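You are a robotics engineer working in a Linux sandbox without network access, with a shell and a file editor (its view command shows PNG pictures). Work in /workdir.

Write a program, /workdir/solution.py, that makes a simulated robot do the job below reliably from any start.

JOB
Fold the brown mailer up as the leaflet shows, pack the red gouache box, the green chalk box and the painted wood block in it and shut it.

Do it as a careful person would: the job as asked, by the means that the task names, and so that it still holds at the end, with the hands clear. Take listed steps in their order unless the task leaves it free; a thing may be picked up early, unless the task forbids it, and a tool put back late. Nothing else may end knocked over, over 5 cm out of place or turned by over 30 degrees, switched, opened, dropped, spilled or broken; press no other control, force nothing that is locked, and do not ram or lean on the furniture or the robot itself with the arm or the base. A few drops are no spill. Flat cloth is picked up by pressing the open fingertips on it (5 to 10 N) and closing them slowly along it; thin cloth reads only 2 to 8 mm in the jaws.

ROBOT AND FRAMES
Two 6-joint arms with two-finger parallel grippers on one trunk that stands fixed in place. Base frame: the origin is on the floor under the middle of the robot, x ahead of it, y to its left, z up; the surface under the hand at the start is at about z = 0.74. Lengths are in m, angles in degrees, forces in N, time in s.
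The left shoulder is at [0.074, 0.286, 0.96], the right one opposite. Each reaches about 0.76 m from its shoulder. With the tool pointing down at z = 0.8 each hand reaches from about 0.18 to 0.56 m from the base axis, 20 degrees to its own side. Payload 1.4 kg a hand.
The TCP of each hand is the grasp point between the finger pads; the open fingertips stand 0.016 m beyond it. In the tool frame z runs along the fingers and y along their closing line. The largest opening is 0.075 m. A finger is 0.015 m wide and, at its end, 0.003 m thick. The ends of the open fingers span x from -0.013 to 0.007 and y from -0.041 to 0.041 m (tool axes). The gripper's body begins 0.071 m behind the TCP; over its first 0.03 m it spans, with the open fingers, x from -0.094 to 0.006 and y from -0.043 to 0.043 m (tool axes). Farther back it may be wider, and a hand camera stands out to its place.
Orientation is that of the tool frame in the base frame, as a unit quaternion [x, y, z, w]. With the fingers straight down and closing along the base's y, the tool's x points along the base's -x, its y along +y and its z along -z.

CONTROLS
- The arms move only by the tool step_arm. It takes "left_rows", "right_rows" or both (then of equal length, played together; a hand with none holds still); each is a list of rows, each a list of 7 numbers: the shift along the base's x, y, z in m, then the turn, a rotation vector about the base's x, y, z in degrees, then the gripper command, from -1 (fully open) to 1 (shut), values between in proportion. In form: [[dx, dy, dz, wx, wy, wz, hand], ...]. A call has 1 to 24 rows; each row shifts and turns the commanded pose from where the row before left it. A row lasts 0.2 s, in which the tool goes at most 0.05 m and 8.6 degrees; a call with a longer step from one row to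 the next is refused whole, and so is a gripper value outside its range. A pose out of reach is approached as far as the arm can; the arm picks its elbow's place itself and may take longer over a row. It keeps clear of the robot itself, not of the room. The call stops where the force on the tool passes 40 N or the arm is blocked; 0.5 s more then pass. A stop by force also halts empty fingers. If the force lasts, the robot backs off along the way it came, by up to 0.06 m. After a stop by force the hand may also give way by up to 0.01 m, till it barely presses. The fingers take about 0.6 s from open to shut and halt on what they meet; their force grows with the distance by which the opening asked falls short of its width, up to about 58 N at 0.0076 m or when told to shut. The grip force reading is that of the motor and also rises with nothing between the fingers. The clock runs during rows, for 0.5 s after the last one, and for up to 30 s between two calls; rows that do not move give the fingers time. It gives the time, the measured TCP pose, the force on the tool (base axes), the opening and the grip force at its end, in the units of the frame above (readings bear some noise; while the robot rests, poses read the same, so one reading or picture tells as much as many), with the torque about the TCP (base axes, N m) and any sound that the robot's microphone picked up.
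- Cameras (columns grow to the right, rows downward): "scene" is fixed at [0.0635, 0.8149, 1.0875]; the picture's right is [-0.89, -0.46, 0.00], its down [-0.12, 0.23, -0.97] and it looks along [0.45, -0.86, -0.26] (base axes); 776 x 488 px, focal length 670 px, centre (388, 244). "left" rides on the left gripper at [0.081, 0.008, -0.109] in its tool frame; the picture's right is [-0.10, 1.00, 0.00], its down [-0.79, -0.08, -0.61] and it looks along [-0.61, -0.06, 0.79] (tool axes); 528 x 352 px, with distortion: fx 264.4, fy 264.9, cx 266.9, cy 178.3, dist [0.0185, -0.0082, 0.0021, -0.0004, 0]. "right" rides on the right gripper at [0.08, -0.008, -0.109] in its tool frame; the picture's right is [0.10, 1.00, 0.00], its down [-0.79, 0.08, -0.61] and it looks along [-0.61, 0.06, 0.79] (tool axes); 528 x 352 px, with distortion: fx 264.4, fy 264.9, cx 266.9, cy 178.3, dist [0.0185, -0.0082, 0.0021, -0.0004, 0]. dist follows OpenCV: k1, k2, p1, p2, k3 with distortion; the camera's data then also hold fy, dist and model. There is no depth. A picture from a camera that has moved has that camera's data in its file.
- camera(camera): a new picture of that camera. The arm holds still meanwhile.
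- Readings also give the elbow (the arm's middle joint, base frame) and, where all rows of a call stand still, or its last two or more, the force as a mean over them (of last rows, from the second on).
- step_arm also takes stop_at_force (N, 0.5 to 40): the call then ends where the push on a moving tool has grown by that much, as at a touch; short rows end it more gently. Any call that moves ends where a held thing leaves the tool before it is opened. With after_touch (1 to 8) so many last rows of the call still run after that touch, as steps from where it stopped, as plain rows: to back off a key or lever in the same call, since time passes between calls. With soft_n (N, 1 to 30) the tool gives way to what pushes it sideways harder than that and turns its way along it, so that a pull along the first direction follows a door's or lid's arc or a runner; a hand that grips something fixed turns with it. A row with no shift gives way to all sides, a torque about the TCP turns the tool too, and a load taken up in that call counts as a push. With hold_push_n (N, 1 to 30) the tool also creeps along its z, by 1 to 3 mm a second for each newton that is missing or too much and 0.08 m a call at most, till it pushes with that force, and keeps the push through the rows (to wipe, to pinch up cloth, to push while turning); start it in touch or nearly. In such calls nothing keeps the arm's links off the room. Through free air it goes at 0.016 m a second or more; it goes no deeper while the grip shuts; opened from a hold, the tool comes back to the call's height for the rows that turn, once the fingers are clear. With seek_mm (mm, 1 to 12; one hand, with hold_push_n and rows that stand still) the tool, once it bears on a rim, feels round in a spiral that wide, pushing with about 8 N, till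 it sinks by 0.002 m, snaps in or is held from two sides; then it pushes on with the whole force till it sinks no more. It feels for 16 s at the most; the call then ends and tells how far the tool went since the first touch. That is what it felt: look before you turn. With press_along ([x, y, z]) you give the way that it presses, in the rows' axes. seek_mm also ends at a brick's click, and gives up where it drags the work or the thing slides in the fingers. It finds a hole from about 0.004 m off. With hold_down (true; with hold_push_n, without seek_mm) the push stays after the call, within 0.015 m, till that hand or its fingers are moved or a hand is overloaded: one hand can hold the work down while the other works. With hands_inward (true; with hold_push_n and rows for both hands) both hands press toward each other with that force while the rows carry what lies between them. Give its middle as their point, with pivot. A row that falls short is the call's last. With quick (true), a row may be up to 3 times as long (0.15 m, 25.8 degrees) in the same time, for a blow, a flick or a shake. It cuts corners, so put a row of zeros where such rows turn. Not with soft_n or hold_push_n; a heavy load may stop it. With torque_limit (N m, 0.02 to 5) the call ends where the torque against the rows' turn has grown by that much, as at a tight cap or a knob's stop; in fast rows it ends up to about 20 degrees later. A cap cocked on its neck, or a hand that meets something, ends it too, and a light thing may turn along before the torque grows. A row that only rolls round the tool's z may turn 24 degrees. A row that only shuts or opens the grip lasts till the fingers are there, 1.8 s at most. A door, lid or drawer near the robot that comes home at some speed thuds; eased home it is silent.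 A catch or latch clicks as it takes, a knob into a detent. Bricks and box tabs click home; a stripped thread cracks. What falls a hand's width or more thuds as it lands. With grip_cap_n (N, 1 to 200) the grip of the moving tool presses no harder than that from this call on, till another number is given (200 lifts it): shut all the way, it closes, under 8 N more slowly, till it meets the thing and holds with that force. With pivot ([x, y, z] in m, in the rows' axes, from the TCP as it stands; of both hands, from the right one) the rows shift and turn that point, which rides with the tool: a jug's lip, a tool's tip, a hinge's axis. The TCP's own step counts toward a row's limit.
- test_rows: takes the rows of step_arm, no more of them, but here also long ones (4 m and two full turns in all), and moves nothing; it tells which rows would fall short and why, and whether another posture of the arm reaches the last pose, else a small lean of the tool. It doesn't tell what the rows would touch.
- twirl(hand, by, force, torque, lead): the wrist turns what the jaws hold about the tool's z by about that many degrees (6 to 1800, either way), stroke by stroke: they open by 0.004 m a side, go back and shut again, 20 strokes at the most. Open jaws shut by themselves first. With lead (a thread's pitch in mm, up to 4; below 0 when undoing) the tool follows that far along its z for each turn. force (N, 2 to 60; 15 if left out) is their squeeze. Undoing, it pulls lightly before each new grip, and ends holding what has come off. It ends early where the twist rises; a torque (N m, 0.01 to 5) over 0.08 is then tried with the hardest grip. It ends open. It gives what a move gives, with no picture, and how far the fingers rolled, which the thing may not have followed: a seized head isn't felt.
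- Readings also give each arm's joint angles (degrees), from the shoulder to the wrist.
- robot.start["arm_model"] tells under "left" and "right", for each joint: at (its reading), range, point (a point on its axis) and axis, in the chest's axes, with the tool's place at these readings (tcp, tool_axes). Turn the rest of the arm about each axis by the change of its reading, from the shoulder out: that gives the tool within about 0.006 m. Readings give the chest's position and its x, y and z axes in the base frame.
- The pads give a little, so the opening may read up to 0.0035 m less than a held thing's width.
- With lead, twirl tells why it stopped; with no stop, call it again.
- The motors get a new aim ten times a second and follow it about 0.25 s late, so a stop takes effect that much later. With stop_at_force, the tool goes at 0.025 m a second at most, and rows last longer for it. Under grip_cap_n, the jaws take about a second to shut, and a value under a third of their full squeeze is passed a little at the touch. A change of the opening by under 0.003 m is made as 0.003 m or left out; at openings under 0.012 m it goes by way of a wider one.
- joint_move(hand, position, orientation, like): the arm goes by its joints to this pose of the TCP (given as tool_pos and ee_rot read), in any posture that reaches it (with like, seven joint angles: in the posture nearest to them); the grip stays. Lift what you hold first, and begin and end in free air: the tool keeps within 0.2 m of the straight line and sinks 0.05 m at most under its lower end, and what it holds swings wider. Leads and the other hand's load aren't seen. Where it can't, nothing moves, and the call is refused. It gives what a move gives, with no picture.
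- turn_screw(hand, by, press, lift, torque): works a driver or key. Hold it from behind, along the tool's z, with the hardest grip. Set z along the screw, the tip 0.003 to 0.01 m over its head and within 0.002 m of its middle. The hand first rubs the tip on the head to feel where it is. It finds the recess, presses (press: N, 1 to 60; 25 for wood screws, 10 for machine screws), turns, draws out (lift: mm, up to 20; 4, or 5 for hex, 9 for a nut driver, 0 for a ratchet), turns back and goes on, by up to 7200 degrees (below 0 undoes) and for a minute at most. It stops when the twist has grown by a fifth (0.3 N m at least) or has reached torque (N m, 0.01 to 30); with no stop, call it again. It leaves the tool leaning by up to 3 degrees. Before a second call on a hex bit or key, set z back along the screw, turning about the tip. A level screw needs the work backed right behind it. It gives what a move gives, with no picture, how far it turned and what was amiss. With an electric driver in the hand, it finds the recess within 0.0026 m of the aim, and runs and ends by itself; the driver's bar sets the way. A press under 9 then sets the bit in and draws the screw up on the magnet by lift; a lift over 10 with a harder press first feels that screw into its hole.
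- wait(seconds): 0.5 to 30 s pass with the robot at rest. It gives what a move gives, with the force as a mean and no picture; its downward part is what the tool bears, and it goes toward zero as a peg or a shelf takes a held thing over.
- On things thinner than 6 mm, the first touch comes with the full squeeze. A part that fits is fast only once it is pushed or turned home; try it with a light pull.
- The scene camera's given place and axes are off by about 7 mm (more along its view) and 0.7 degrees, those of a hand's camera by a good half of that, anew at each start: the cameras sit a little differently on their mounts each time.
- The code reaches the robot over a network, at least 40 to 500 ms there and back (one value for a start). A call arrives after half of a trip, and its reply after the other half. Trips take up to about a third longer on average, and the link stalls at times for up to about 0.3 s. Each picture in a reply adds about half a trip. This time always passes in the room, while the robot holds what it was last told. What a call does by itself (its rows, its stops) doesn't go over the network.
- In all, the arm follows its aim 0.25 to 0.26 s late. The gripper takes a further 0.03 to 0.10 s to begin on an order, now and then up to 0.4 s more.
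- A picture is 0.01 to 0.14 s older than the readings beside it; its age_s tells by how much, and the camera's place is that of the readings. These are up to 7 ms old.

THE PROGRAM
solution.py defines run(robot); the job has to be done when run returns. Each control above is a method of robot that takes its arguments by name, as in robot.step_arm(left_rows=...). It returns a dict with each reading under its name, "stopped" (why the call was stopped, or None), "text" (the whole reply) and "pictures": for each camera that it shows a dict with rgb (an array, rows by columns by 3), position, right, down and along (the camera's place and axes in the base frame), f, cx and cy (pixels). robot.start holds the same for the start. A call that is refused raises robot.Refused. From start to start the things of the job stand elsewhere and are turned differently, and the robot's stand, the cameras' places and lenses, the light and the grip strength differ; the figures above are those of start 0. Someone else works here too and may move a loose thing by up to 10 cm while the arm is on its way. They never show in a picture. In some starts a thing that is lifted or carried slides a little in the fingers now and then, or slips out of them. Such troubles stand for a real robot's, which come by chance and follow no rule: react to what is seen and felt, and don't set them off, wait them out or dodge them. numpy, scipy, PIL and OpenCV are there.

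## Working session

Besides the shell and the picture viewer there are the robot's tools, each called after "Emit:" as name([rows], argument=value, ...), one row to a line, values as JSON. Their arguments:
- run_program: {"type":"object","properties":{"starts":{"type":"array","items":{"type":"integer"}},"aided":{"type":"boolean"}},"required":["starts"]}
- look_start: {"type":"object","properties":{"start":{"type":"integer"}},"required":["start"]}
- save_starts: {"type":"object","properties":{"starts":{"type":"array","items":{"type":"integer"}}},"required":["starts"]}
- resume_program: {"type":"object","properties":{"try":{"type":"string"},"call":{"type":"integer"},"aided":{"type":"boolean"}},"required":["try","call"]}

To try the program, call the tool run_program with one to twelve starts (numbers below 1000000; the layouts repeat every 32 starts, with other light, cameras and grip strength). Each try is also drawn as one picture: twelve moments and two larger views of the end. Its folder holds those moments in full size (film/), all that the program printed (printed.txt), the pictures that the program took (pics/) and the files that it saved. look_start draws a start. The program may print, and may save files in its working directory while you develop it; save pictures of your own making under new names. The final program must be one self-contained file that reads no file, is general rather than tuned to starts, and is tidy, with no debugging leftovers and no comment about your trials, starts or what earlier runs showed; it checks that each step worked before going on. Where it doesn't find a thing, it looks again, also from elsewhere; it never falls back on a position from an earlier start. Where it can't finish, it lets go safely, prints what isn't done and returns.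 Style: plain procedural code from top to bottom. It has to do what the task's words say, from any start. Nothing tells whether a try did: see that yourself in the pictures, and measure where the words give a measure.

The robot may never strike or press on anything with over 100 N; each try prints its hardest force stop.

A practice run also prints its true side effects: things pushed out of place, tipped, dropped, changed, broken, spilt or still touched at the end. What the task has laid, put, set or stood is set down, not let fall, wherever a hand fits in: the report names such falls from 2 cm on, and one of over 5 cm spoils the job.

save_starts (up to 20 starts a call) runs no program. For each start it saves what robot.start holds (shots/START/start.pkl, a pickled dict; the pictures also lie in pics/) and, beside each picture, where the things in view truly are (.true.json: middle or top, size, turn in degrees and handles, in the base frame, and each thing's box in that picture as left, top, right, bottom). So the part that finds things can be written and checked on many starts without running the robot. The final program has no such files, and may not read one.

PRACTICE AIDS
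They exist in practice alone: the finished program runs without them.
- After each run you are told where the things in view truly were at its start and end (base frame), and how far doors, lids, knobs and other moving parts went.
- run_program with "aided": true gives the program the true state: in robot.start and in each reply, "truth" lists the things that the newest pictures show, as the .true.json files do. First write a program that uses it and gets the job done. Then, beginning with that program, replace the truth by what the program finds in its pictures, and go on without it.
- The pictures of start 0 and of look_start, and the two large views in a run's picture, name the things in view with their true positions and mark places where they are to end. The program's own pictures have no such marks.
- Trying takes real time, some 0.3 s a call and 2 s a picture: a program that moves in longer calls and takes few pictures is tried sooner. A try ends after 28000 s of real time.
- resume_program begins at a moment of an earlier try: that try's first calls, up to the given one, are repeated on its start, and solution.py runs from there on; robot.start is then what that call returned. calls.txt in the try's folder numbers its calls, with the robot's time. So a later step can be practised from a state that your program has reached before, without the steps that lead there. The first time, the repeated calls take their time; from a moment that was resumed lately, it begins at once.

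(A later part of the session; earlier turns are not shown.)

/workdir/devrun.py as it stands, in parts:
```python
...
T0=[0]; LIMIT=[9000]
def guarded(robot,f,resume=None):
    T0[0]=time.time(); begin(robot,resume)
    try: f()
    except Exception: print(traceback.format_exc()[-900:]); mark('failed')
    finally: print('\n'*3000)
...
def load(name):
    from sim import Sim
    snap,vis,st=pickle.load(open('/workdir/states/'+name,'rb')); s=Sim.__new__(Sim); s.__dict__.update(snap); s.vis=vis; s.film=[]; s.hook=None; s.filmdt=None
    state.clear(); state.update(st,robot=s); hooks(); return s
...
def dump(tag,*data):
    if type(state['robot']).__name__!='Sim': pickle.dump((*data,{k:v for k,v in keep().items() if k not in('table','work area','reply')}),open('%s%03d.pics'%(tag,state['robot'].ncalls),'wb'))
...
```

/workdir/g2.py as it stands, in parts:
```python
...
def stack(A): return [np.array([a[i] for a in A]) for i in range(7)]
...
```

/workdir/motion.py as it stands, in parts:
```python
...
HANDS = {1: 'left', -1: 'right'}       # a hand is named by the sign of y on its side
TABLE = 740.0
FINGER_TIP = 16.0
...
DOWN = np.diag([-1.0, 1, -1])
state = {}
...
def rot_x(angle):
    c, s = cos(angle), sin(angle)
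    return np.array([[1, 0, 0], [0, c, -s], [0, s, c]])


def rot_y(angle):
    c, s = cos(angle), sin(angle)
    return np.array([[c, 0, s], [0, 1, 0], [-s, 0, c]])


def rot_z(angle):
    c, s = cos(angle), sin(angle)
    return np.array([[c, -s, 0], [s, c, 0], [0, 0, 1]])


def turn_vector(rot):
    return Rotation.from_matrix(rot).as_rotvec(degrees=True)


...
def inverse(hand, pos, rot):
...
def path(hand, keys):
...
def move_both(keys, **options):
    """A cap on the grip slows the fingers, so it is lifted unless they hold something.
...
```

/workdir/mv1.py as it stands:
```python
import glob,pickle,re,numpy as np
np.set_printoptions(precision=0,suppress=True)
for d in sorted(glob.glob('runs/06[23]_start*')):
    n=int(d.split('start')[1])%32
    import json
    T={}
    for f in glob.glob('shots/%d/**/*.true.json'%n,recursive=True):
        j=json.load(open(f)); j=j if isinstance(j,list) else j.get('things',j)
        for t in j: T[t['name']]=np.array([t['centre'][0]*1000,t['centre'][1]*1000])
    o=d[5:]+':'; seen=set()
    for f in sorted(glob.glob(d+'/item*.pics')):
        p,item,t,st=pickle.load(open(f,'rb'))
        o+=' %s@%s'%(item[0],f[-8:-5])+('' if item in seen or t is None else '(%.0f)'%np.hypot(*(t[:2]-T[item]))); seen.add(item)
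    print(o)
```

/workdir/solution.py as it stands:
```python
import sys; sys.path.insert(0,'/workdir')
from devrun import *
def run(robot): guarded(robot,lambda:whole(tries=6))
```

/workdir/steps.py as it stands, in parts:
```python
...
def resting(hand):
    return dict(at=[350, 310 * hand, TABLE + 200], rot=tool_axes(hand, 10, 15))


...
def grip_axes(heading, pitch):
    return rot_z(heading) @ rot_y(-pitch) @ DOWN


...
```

```bash
cd /workdir && sed -i "s/for t in j: T/for t in [t for t in j if 'centre' in t]: T/" mv1.py && python3 mv1.py; W=120 ./seg 063 59 side-1 | cut -c9- | grep -E "press|top|agree|centred" | head -32; W=130 ./seg 063 65 side+1 | cut -c9- | sed -n 14,60p
```

```text
062_start12: r@313(0) g@327(0) p@341(0)
062_start13: r@039(0) g@046(0) r@307 r@314 g@330 p@344(0)
062_start14: r@045(0) g@052(0) r@312 g@326
062_start16: r@039(0) g@046(0) r@336 g@350
062_start17: r@048(0) g@055(0) r@294 r@297 g@311 p@326(0)
062_start18: g@048(0)
062_start19: r@291(0) r@301 g@315(0)
062_start20: p@046(0)
062_start21:
062_start22: r@045(0) p@052(0) r@352 g@366(0) g@369
062_start23: r@048(0) g@055(0)
062_start24: r@039(0)
063_start57:
063_start58: p@039(0) r@288(0) r@298 g@312(0) p@326
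063_start59: r@052(87) p@059(0) r@431 g@445(0) p@459
063_start60: r@039(0) g@046(0) r@316 g@330 p@345(0)
063_start61: p@039(0) r@300(0) r@310 g@324(0) p@338
063_start62: p@045(0) r@313(0) g@327(0) p@341
063_start63: r@042(0) r@312 g@326(0) p@340(0)
063_start64: r@045(0) p@052(0) r@333 g@347(0) p@361
063_start65: r@046(55) r@049 g@056(0) r@364 g@378 p@392(0)
063_start66: r@045(0) g@052(0) r@374 g@388 p@402(0)
063_start67: r@039(0) g@046(0) r@377 g@398 p@413(0)
063_start68: r@039(0) g@046(0) r@304 g@318 g@321 p@336(1)
 agree 717/1 front 89/? back 90/? err[-3.2  3.1 -1.2] 
press  r e(-9,-1,-5) w2 F(-4,10,11) g61
top    r e(-1,-12,-7) w3 F(-2,1,0) g60 box(5,-2,2)
press  r e(-11,1,-5) w2 F(-4,9,9) g61
top    r e(19,-66,3) w16 F(-2,2,0) g60 box(7,0,3)
press  r e(-8,11,-6) w3 F(-3,13,12) g61
top    r e(20,-66,3) w16 F(-2,2,0) g60
 agree 748/1 outer+1 0/0 inner+1 1/? err[-2.4  3.3 -1.9] 
press  r e(-9,10,-6) w3 F(-3,10,11) g61
top    r e(-3,-11,-7) w3 F(-2,3,0) g60 box(4,4,3)
press  r e(-9,10,-6) w3 F(-1,12,11) g61 B=88
top    r e(16,-63,0) w15 F(-3,1,1) g60 box(7,6,5)
press  r e(-10,11,-7) w3 F(-3,12,12) g61
top    r e(16,-62,1) w15 F(-2,2,0) g60
 agree 756/1 outer+1 0/? inner+1 0/? err[-2.9  3.4 -1.2] 
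centred r e(0,2,-2) w0 F(1,-1,-1) g12 box(4,-5,-1)
 agree 754/1 outer+1 0/0 inner+1 -0/? err[-2.6  2.9 -0.6] 
press  r e(-9,6,-5) w2 F(-2,9,11) g60
top    r e(-2,-10,-6) w3 F(-2,3,0) g60 box(6,1,3)
press  r e(-11,-2,-4) w2 F(-5,9,10) g60
top    r e(18,-65,3) w16 F(-3,1,0) g60
press  r e(-11,7,-6) w3 F(-2,11,10) g60 box(8,2,4)
top    r e(18,-65,4) w16 F(-2,2,1) g60
 agree 771/1 outer+1 1/0 inner+1 -0/? err[-2.6  3.  -1. ] 
press  r e(-10,5,-5) w2 F(-3,9,10) g61
top    r e(12,-58,1) w13 F(-1,2,1) g60 box(4,-1,2)
press  r e(-11,9,-6) w3 F(-3,11,12) g61
top    r e(-2,-9,-6) w3 F(-1,2,0) g60 rI=10 box(6,1,3)
press  r e(-11,9,-6) w3 F(-4,12,12) g61
top    r e(-4,-1,-4) w1 F(-1,4,1) g60 rI=56 rt=15 rO=5 box(9,4,5)
 agree 759/1 outer+1 -1/? inner+1 29/25 err[-2.6  3.  -0.9] 
centred l e(-1,2,-2) w1 F(0,-1,-1) g10 rO=0 box(6,-4,2)
drag   r e(3,2,2) w1 F(-3,3,4) g28 lI=66 rfe=98 lO=90 lfe=97 lbe=91
stroke r e(5,2,4) w2 F(-3,1,17) g3 lt=12 rbe=90 rfe=90 lfe=94 B=91 box(2,1,0)
rolled l e(-1,-6,2) w1 F(-2,2,3) g48 lI=118 lW=-2
STOP stopped in row 9 (left hand): the held thing left the tool; the comman lI=125 lt=37 lfe=90 box(4,1,-1)
crest  l e(4,2,7) w2 F(-1,-2,21) g8 lI=123 lt=56 |90.4 56.2 123.3|
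crest  l e(-1,3,2) w2 F(-6,4,34) g14 lI=115 lt=65 |90.3 65.0 114.8|
STOP stopped in row 2 (left hand): the force on the tool passed its limit a
crest  l e(1,2,3) w3 F(-2,-7,32) g18 lI=106 lbe=90 lt=71 |89.6 70.6 105.7|
STOP stopped in row 5 (left hand): the force on the tool passed its limit a lI=111 lt=69
crest  l e(3,3,4) w2 F(-8,8,35) g9 |90.1 68.5 111.5|
crest  l e(1,7,2) w3 F(-6,5,36) g16 |90.1 69.6 110.4|
STOP stopped in row 2 (left hand): the force on the tool passed its limit a lI=117 lt=63 box(8,-5,-1) tilt1
STOP stopped in row 6 (left hand): the force on the tool passed its limit a lI=100 rbe=92 lt=72
gain: a move was cut short: stopped in row 6 (left hand): the force on the tool passed its limit at 42 N (the readings are
regain l e(-7,3,-6) w2 F(-1,0,-2) g37 lt=39 lI=72 rfe=93 lO=51 rbe=88 lfe=87 box(0,-6,1)
regain r e(-3,0,-1) w1 F(-2,-1,-1) g19
look   box(0,2,1)
 agree 780/1 outer-1 49/51 inner-1 83/72 err[-0.4 -1.7 -0.7] 
hold   r e(-5,3,-1) w1 F(-2,-2,22) g49 B=79
gather l e(-3,1,-3) w1 F(0,1,-2) g66 lO=82 tilt1
level  l e(-2,1,-3) w0 F(0,2,-3) g63 lfe=89
drag   r e(2,3,2) w1 F(-3,3,6) g29 lO=64 box(2,-8,2)
stroke r e(6,4,3) w2 F(-1,2,14) g3 rbe=94 lO=68 B=90 box(1,-5,3)
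rolled l e(-2,-8,2) w2 F(-2,0,2) g47 lI=92 lt=42 lO=87
crest  l e(2,-3,6) w1 F(-2,1,21) g9 lO=90 lI=118 lt=62 |90.2 61.6 118.0|
crest  l e(-2,-1,2) w2 F(-5,4,32) g14 lI=113 lt=67 |90.4 67.3 112.7|
STOP stopped in row 2 (left hand): the force on the tool passed its limit a
crest  l e(0,-3,2) w2 F(-3,-6,33) g18 lI=100 lt=73 |89.3 73.4 100.0|
STOP stopped in row 5 (left hand): the force on the tool passed its limit a lI=111 lt=69
crest  l e(3,-1,4) w2 F(-9,5,35) g8 |90.3 68.7 111.3|
crest  l e(0,2,1) w1 F(-7,4,37) g13 lI=104 lt=77 |90.4 76.8 103.5|
STOP stopped in row 2 (left hand): the force on the tool passed its limit a lI=107 lt=73 box(4,-7,2)
crest  l e(4,1,2) w3 F(-2,-1,32) g20 lI=98 lt=82 |90.2 81.8 98.5| [heard: click, click]
left   l e(-11,14,-11) w6 F(3,-1,0) g0 r e(-5,5,-10) w2 F(-1,0,-1) g0 rfe=87 rbe=88 box(2,-5,2)
regain l e(-1,5,0) w3 F(-2,1,-1) g0
regain r e(-1,-2,-2) w0 F(3,-2,1) g0
look   box(2,0,1)
 agree 825/1 outer-1 94/90 inner-1 84/97 err[-1.6 -0.2 -1. ] 
front  r e(-1,0,-3) w0 F(-1,2,4) g3 F=90
centred r e(1,1,-1) w0 F(-1,-1,-2) g5 box(0,-1,0)
look  
 agree 841/1 outer-1 94/90 inner-1 78/97 err[-0.3  0.  -0.6]  WRONG inner-1
e+1 call 307 real 985
```

```bash
cd /workdir
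for s in 58 59 60 61 62 63 64 65 66 67 68; do echo -n "S$s: "; grep "from box" runs/063_start$s/printed.txt | sed 's/ *\(...\).. score/\1/; s/err.*from box//' | tr -s ' ' | tr '\n' '|'; echo; done; grep -l test_rows runs/*/solution.py *.py | head; grep -n "test_rows" -A12 sim.py | head -30; cat t24.py; cat t25.py
```

```text
S58: red 1.00 [3. 0. 2.] [(11, 0)]|gre 1.11 [ 5. -2. -2.] [(28, 0)]|pai 1.09 [ 6. -2. -1.] [(44, 0)]|
S59: red 0.99 [ 5. -3. 2.] [(11, 0)]|gre 1.16 [ 6. -3. 2.] [(28, 0)]|pai 1.06 [ 7. -2. 1.] [(44, 0)]|
S60: red 1.01 [ 3. -1. 0.] [(11, 0)]|gre 1.22 [6. 0. 0.] [(28, 0)]|pai 1.03 [ 1. -2. -1.] [(44, 0)]|
S61: red 1.00 [ 1. -2. 0.] [(11, 0)]|gre 1.00 [7. 1. 0.] [(28, 0)]|pai 1.10 [ 8. -1. -1.] [(44, 0)]|
S62: red 0.98 [ 8. -4. 1.] [(11, 0)]|gre 1.13 [ 7. -3. 1.] [(28, 0)]|pai 1.06 [ 6. -2. -1.] [(44, 0)]|
S63: red 0.97 [ 3. -1. 1.] [(11, 0)]|gre 1.18 [ 6. -2. 0.] [(28, 0)]|pai 1.06 [10. 0. -1.] [(44, 0)]|
S64: red 0.95 [ 8. -2. 0.] [(11, 0)]|gre 1.07 [ 6. -2. 0.] [(28, 0)]|pai 1.05 [ 6. -3. -1.] [(44, 0)]|
S65: red 1.00 [ 1. -3. 1.] [(11, 0)]|gre 1.23 [ 4. -3. 1.] [(28, 0)]|pai 1.09 [7. 1. 0.] [(44, 0)]|
S66: red 0.98 [4. 0. 0.] [(11, 0)]|gre 1.22 [10. 1. 0.] [(28, 0)]|pai 1.06 [ 5. 0. -1.] [(44, 0)]|
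S67: red 1.00 [ 7. -4. 1.] [(11, 0)]|gre 1.29 [13. -7. 0.] [(28, 0)]|pai 1.08 [ 1. -5. -1.] [(44, 0)]|
S68: red 1.00 [ 3. -1. 3.] [(11, 0)]|gre 1.15 [7. 0. 2.] [(28, 0)]|pai 1.07 [ 1. -2. -1.] [(44, 0)]|
runs/004_start6/solution.py
runs/028_start15/solution.py
from devrun import *
import json,glob
state.update(box=np.array([392,0,-90.]),folds={'front':90})
for n in range(32):
    T={}
    for f in glob.glob('shots/%d/pics/*.true.json'%n):
        d=json.load(open(f)); d=d if isinstance(d,list) else d.get('things',d)
        for t in d: T[t['name']]=t
    o=''
    for it in ITEMS:
        if it not in T: o+=' | ?'; continue
        t=T[it]; p=np.array([t['centre'][0]*1000,t['centre'][1]*1000,t['yaw']]); h,hd,pt=grip_for(p); r=room_at_item(h,p,hd,pt)
        o+=' | %4d %4d h%4d p%3d r%3d%s'%(p[0],p[1],hd,pt,r,'!' if r<0 else ' ')
    print('%2d'%n,o)
"""kinematic margins of the closing keys for boxes off their place"""
from devrun import *
for h in HANDS: state[h]=dict(offsets=np.zeros(6))
def m(h,k):
    state['margin']=99
    try: joints_for(h,k['at'],k['rot'])
    except Trouble: return -99
    return round(state['margin'])
for dx,dy,dw in [(0,0,0),(13,0,0),(13,0,5),(13,0,-5),(0,13,5),(0,13,-5),(0,-13,5),(0,-13,-5),(-13,0,5),(-13,0,-5)]:
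    state['box']=BOX_PLACE+[dx,dy,dw]
    print((dx,dy,dw),[m(1,k) for k in [at_wing(1,-25,0,105),at_wing(1,-50,0,55),at_wing(1,-35,0),at_wing(1,0,0),at_wing(1,85,66),at_wing(1,168,13,27),key(1,20,170,130,70,8,-80,60)]],
      [m(-1,k) for k in [around_tuck(-1,0,72,42,45),around_tuck(-1,2,72,42),around_tuck(-1,46,113,35),around_tuck(-1,70,113,35),on_top_of_lid(-1,71,24,41),on_top_of_lid(-1,90),key(-1,55,170,159,72,3,-90),key(-1,55,68,125,72,3,-90)]])
```

```bash
cd /workdir && cat > solution.py <<'E'
import sys; sys.path.insert(0,'/workdir')
from devrun import *
def go(robot):
    rng=np.random.default_rng(1); out=[]
    move_both({h:[resting(h)] for h in HANDS})
    while len(out)<700 and time.time()-T0[0]<500:
        h=rng.choice([1,-1]); at=np.array([rng.uniform(150,300),h*rng.uniform(80,520),TABLE+rng.choice([7,55])])
        hd,pt,ln=rng.uniform(-130,130),rng.uniform(-30,33),rng.uniform(-25,25)*(rng.random()<.4)
        rot=rot_z(hd)@rot_x(ln)@rot_y(-pt)@DOWN; pos=at-FINGER_TIP*rot[:,2]
        if inverse(h,pos,rot)[1]<3: continue
        parts=at+np.array([(89,0,-136),(-44,0,-182),(-90,0,-80),(-90,55,-70),(-90,-55,-70)])@rot.T
        room=(np.hypot(np.maximum(parts[:,0]-150,0),np.maximum(parts[:,2]-893,0))-[45,45,45,25,25]).min()
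        if not -30<room<50: continue
        P=[state[h]['command'][:2],(np.array([380,pos[1],pos[2]+60]),grip_axes(hd/2,10)),(pos+[110,0,0],rot),(pos,rot)]
        rows=[np.r_[(b[0]-a[0])/1000,turn_vector(b[1]@a[1].T),-1].tolist() for a,b in zip(P,P[1:])]
        try: r=robot.test_rows(**{HANDS[h]+'_rows':rows})
        except robot.Refused as e: r={'text':'REFUSED %s'%e}
        out.append((h,pos,rot,room,r['text']))
        if len(out)<3: print(r)
    pickle.dump(out,open('body.pkl','wb'))
def run(robot): guarded(robot,lambda:go(robot))
E
```

```text
(no output)
```

Emit:
run_program(starts=[25], aided=true)

```text
start 25: the program ran to its end; ended at 46 s after 701 calls; force stops 0; side effects: none; picture: runs/064_start25/film.png
truly, at the start (base frame, m): brown mailer middle [0.405, 0.103, 0.741], turned -127.0 degrees; red gouache box middle [0.272, -0.252, 0.748], turned -105.0 degrees; brown mailer inside top [0.408, 0.101, 0.743], turned -127.0 degrees; green chalk box middle [0.492, -0.27, 0.748], turned -72.0 degrees; painted wood block middle [0.377, 0.397, 0.748], turned -13.0 degrees; brown mailer front wall middle [0.332, 0.157, 0.741], turned to 0.0 degrees (shut 90.0, open 0.0); brown mailer left front ear middle [0.4, 0.247, 0.741], turned to -0.0 degrees (shut 90.0, open 0.0); brown mailer right inner wall middle [0.286, -0.058, 0.741], turned to 0.0 degrees (shut 90.0, open 0.0); brown mailer left outer wall middle [0.48, 0.204, 0.741], turned to -0.0 degrees (shut 90.0, open 0.0); brown mailer right wall top middle [0.308, -0.028, 0.741], turned to 0.0 degrees (shut 90.0, open 0.0); brown mailer right front ear middle [0.266, 0.066, 0.741], turned to -0.0 degrees (shut 90.0, open 0.0); brown mailer left wall top middle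 [0.502, 0.234, 0.741], turned to 0.0 degrees (shut 90.0, open 0.0); brown mailer right outer wall middle [0.33, 0.002, 0.741], turned to -0.0 degrees (shut 90.0, open 0.0); brown mailer left inner wall middle [0.524, 0.264, 0.741], turned to 0.0 degrees (shut 90.0, open 0.0); brown mailer right back ear middle [0.41, -0.041, 0.741], turned to 0.0 degrees (shut 90.0, open 0.0); brown mailer back wall middle [0.478, 0.049, 0.741], turned to -0.0 degrees (shut 90.0, open 0.0)
truly, at the end (base frame, m): brown mailer middle [0.405, 0.103, 0.741], turned -127.0 degrees; red gouache box middle [0.272, -0.252, 0.748], turned -105.0 degrees; brown mailer inside top [0.408, 0.101, 0.743], turned -127.0 degrees; green chalk box middle [0.492, -0.27, 0.748], turned -72.0 degrees; painted wood block middle [0.377, 0.397, 0.748], turned -13.0 degrees; brown mailer left front ear middle [0.4, 0.247, 0.741], turned to -0.0 degrees (shut 90.0, open 0.0); brown mailer front wall middle [0.332, 0.157, 0.741], turned to 0.0 degrees (shut 90.0, open 0.0); brown mailer left outer wall middle [0.48, 0.204, 0.741], turned to -0.0 degrees (shut 90.0, open 0.0); brown mailer left wall top middle [0.502, 0.234, 0.741], turned to 0.0 degrees (shut 90.0, open 0.0); brown mailer left inner wall middle [0.524, 0.264, 0.741], turned to 0.0 degrees (shut 90.0, open 0.0); brown mailer right front ear middle [0.266, 0.066, 0.741], turned to -0.0 degrees (shut 90.0, open 0.0); brown mailer right inner wall middle [0.286, -0.058, 0.741], turned to 0.0 degrees (shut 90.0, open 0.0); brown mailer left back ear middle [0.544, 0.14, 0.741], turned to 0.0 degrees (shut 90.0, open 0.0); brown mailer right lid wing middle [0.487, -0.089, 0.741], turned to 0.0 degrees (shut 90.0, open 0.0); brown mailer right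 back ear middle [0.41, -0.041, 0.741], turned to 0.0 degrees (shut 90.0, open 0.0); brown mailer right wall top middle [0.308, -0.028, 0.741], turned to 0.0 degrees (shut 90.0, open 0.0)
truly, parts that move: brown mailer front wall turns from 90 (shut) to 0 (open) degrees: 0 at the start, 0 to 0 on the way, 0 at the end; brown mailer left front ear turns from 90 (shut) to 0 (open) degrees: -0 at the start, -0 to -0 on the way, -0 at the end; brown mailer right inner wall turns from 90 (shut) to 0 (open) degrees: 0 at the start, 0 to 0 on the way, 0 at the end; brown mailer left outer wall turns from 90 (shut) to 0 (open) degrees: -0 at the start, -0 to -0 on the way, -0 at the end; brown mailer right wall top turns from 90 (shut) to 0 (open) degrees: 0 at the start, 0 to 0 on the way, 0 at the end; brown mailer right front ear turns from 90 (shut) to 0 (open) degrees: -0 at the start, -0 to -0 on the way, -0 at the end; brown mailer left wall top turns from 90 (shut) to 0 (open) degrees: 0 at the start, 0 to 0 on the way, 0 at the end; brown mailer right outer wall turns from 90 (shut) to 0 (open) degrees: -0 at the start, -0 to -0 on the way, -0 at the end
```

```bash
cd /workdir && ./last 500 | head; python3 - <<'E'
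import pickle,re,collections,numpy as np
o=pickle.load(open('/workdir/runs/064_start25/body.pkl' if __import__('os').path.exists('/workdir/runs/064_start25') else __import__('glob').glob('/workdir/runs/064*')[0]+'/body.pkl','rb')); print(len(o))
C=collections.Counter(re.sub(r'left|right','H',re.sub(r'[-\d.]*\d','#',t))[:230] for *_,t in o)
for k,v in C.most_common(8): print(v,repr(k))
for lo in range(-30,50,10):
    s=[t for h,p,r,room,t in o if lo<=room<lo+10]; print(lo,len(s),sum('body' in t for t in s))
E
```

```text
/workdir/runs/064_start25
{'stopped': None, 'text': 'every row is in reach', 'every row is in reach': '', 'truth': [{'name': 'brown mailer', 'centre': [0.405, 0.103, 0.741], 'size': [0.181, 0.113, 0.003], 'yaw': -127.0, 'tilt': 0, 'foot_top_z': [0.74, 0.743]}, {'name': 'red gouache box', 'centre': [0.272, -0.252, 0.748], 'size': [0.078, 0.046, 0.017], 'yaw': -105.0, 'tilt': 0, 'foot_top_z': [0.74, 0.757]}, {'name': 'brown mailer inside', 'top': [0.408, 0.101, 0.743], 'size': [0.137, 0.086], 'yaw': -127.0}, {'name': 'gree
{'stopped': None, 'text': 'every row is in reach', 'every row is in reach': '', 'truth': [{'name': 'brown mailer', 'centre': [0.405, 0.103, 0.741], 'size': [0.181, 0.113, 0.003], 'yaw': -127.0, 'tilt': 0, 'foot_top_z': [0.74, 0.743]}, {'name': 'red gouache box', 'centre': [0.272, -0.252, 0.748], 'size': [0.078, 0.046, 0.017], 'yaw': -105.0, 'tilt': 0, 'foot_top_z': [0.74, 0.757]}, {'name': 'brown mailer inside', 'top': [0.408, 0.101, 0.743], 'size': [0.137, 0.086], 'yaw': -127.0}, {'name': 'gree
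700
478 'every row is in reach'
122 "H hand would fall short: row # (row #: the arm would meet the robot's body; short by # m and # degrees; no clear posture reaches the last pose from here)"
100 "H hand would fall short: row # (row #: the arm would meet the robot's body; short by # m and # degrees; no clear posture reaches the last pose from here; it does with the tool turned by [#, #, #] degrees about the base axes)"
-30 148 106
-20 75 37
-10 90 33
0 105 20
10 99 24
20 80 2
30 57 0
40 46 0
```

```bash
cd /workdir && cat > body.py <<'E'
import pickle,re,numpy as np
from scipy.optimize import minimize
np.set_printoptions(precision=0,suppress=True)
o=pickle.load(open('runs/064_start25/body.pkl','rb'))
H=np.array([x[0] for x in o]); R=np.array([x[2] for x in o]); P=np.array([x[1] for x in o])+16*R[:,:,2]; bad=np.array(['body' in x[4] for x in o])
def room(x,n):
    S=x[:4*n].reshape(n,4); c=S[None,:,:3]*np.stack([H*0+1,H,H*0+1],1)[:,None]; pts=P[:,None]+np.einsum('nij,nkj->nki',R,c)
    d=np.hypot(np.maximum(pts[...,0]-150,0),np.maximum(np.maximum(pts[...,2]-893,830-pts[...,2]),0))+np.minimum(np.maximum(pts[...,0]-150,abs(pts[...,2]-861.5)-31.5),0)
    return (d-S[:,3]).min(1)
for S in ([(89,8,-136,60),(-44,0,-182,55),(-90,0,-80,55),(-90,55,-70,40),(-90,-55,-70,40)],
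          [(89,8,-136,60),(-44,0,-182,55),(-44,0,-120,55),(-70,45,-90,40),(-70,-45,-90,40),(0,45,-90,30),(0,-45,-90,30)]):
    S=np.array(S,float); n=len(S); x0=S.ravel()
    f=lambda x:np.logaddexp(0,room(x,n)*(2*bad-1)/2).sum()+((x-x0)**2).sum()/900
    x=minimize(f,x0,method='L-BFGS-B').x; r=room(x,n); print(x.reshape(n,4),'errors',((r<0)!=bad).sum(),'bad max',np.sort(r[bad])[-5:],'good min',np.sort(r[~bad])[:5])
E
python3 body.py
```

```text
[[  36.   10. -145.   49.]
 [ -47.  -10. -188.   42.]
 [ -95.  -25. -104.   46.]
 [ -59.   59.  -98.   19.]
 [ -10.  -46.  -73.   32.]] errors 75 bad max [14. 16. 16. 16. 20.] good min [-33. -21. -21. -19. -18.]
[[  86.   15. -176.   16.]
 [ -45.  -10. -194.   41.]
 [ -42.   -7. -116.   48.]
 [ -93.   54. -100.   11.]
 [ -93.  -36. -104.   36.]
 [   3.   48.  -74.   19.]
 [  -5.  -38.  -78.   37.]] errors 51 bad max [10. 10. 12. 13. 20.] good min [-29. -29. -24. -23. -23.]
```

```bash
cd /workdir && for s in 58 59 60 61 62 63 64 65 66 67 68; do echo -n "S$s: "; grep -v '^$' runs/063_start$s/printed.txt | sed -n '/== tuck/,/MARK shut/p' | awk '/ (swept|V|L46|L70|open|down) /{t=$3; if(t=="L70"){e=$6;t=t"="$4}else e=$5; m=$0; sub(/.* g[0-9]+/,"",m); sub(/box\([^)]*\)/,"",m); match($0,/ g[0-9]+/); g=substr($0,RSTART+1,RLENGTH-1); if(t!="down")printf "%s %s %s%s | ",t,e,(t=="swept"?"":g),m} / free .*T=/{match($0,/T=[0-9]+/); printf "%s | ",substr($0,RSTART,RLENGTH)}' | tr -s ' '; echo; done; python3 t24.py | grep -c '!';  python3 t24.py | grep '!'
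```

```text
S58: swept e(-2,5,-12) rW=2 T=131 | T=72 | V e(-9,3,-4) g44 T=115 Lid=26 | L46 e(-2,0,-2) g40 Lid=44 | L70=70 e(1,2,0) g38 Lid=68 margin0 | open e(-15,5,-13) g64 T=94 Lid=85 margin3 | 
S59: swept e(-2,5,-11) rW=2 T=130 tilt1 | T=71 | V e(-11,5,-4) g44 T=115 Lid=22 | L46 e(-8,3,-3) g42 Lid=42 | L70=69 e(1,4,3) g38 Lid=66 margin0 | open e(-15,4,-10) g64 T=96 Lid=83 margin1 | 
S60: swept e(-5,5,-18) T=135 | T=76 | V e(-9,3,-6) g45 T=115 Lid=26 margin0 | L46 e(1,1,-1) g40 Lid=43 | L70=71 e(3,3,-1) g37 Lid=68 margin4 | open e(-15,4,-15) g64 T=94 Lid=86 | 
S61: swept e(-6,7,-15) T=132 Lid=1 | T=74 | V e(-5,0,-1) g42 | L46 e(-5,0,0) g41 Lid=42 | L70=70 e(4,3,0) g36 | open e(-16,4,-16) g64 T=92 F=89 Lid=88 | 
S62: swept e(-3,5,-10) T=134 | T=74 | V e(-8,1,-1) g43 T=115 Lid=22 margin1 | L46 e(-1,2,1) g40 Lid=41 | L70=69 e(3,2,3) g38 Lid=66 margin1 | open e(-17,4,-13) g64 T=94 Lid=85 | 
S63: swept e(-4,5,-17) T=132 | T=74 | V e(-9,2,-3) g43 T=115 Lid=24 margin0 | L46 e(-6,0,-2) g41 Lid=44 | L70=71 e(1,3,0) g37 Lid=69 margin0 | open e(-16,4,-14) g64 T=93 F=89 Lid=87 | 
S64: swept e(0,3,-8) T=126 Lid=1 | T=70 | V e(-9,1,-5) g42 T=115 Lid=27 | L46 e(-7,1,-4) g38 Lid=45 | L70=70 e(2,3,2) g35 T=110 | open e(-18,5,-17) g64 T=92 F=89 Lid=87 margin2 | 
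S65: swept e(-4,5,-14) T=133 Lid=1 | T=73 | V e(-4,2,-1) g42 | L46 e(-2,0,-2) g40 Lid=43 | L70=69 e(5,3,3) g36 | open e(-15,6,-16) g64 T=92 Lid=88 margin1 | 
S66: swept e(-5,5,-13) T=126 | T=69 | V e(-6,-2,-3) g42 T=115 Lid=26 | L46 e(-1,1,-2) g37 Lid=45 | L70=69 e(4,2,1) g37 T=112 Lid=67 margin0 | open e(-14,3,-15) g64 T=94 F=89 Lid=86 margin1 | 
S67: swept e(-6,5,-16) T=136 Lid=1 | T=76 | V e(-10,3,-4) g44 T=115 Lid=23 | L46 e(-3,2,0) g39 Lid=42 | L70=72 e(3,4,-2) g35 Lid=71 | open e(-14,5,-17) g64 T=93 Lid=87 margin3 | 
S68: swept e(-4,5,-15) T=135 | T=75 | V e(-8,4,-4) g44 T=115 Lid=24 margin0 | L46 e(-3,1,-3) g42 Lid=43 | L70=70 e(4,3,0) g38 Lid=67 margin2 | open e(-16,4,-16) g64 T=93 F=89 Lid=86 | 
5
 4  |  335 -217 h  47 p 33 r -7! |  448 -181 h 107 p 33 r-34! |  286  497 h 122 p 33 r 11 
13  |  363 -204 h  24 p 33 r-20! |  493 -181 h  37 p 27 r  8  |  387  497 h -45 p 33 r 21 
17  |  337 -212 h  77 p 33 r -4! |  421 -168 h 123 p 33 r-40! |  332  448 h  99 p 33 r 24 
18  |  241 -254 h 100 p 27 r  3  |  439 -213 h  93 p 33 r -3! |  315  423 h -50 p 33 r 11 
23  |  222 -162 h  44 p-15 r-20! |  351 -154 h  -6 p-15 r-23! |  287  491 h 121 p 33 r 11 
```

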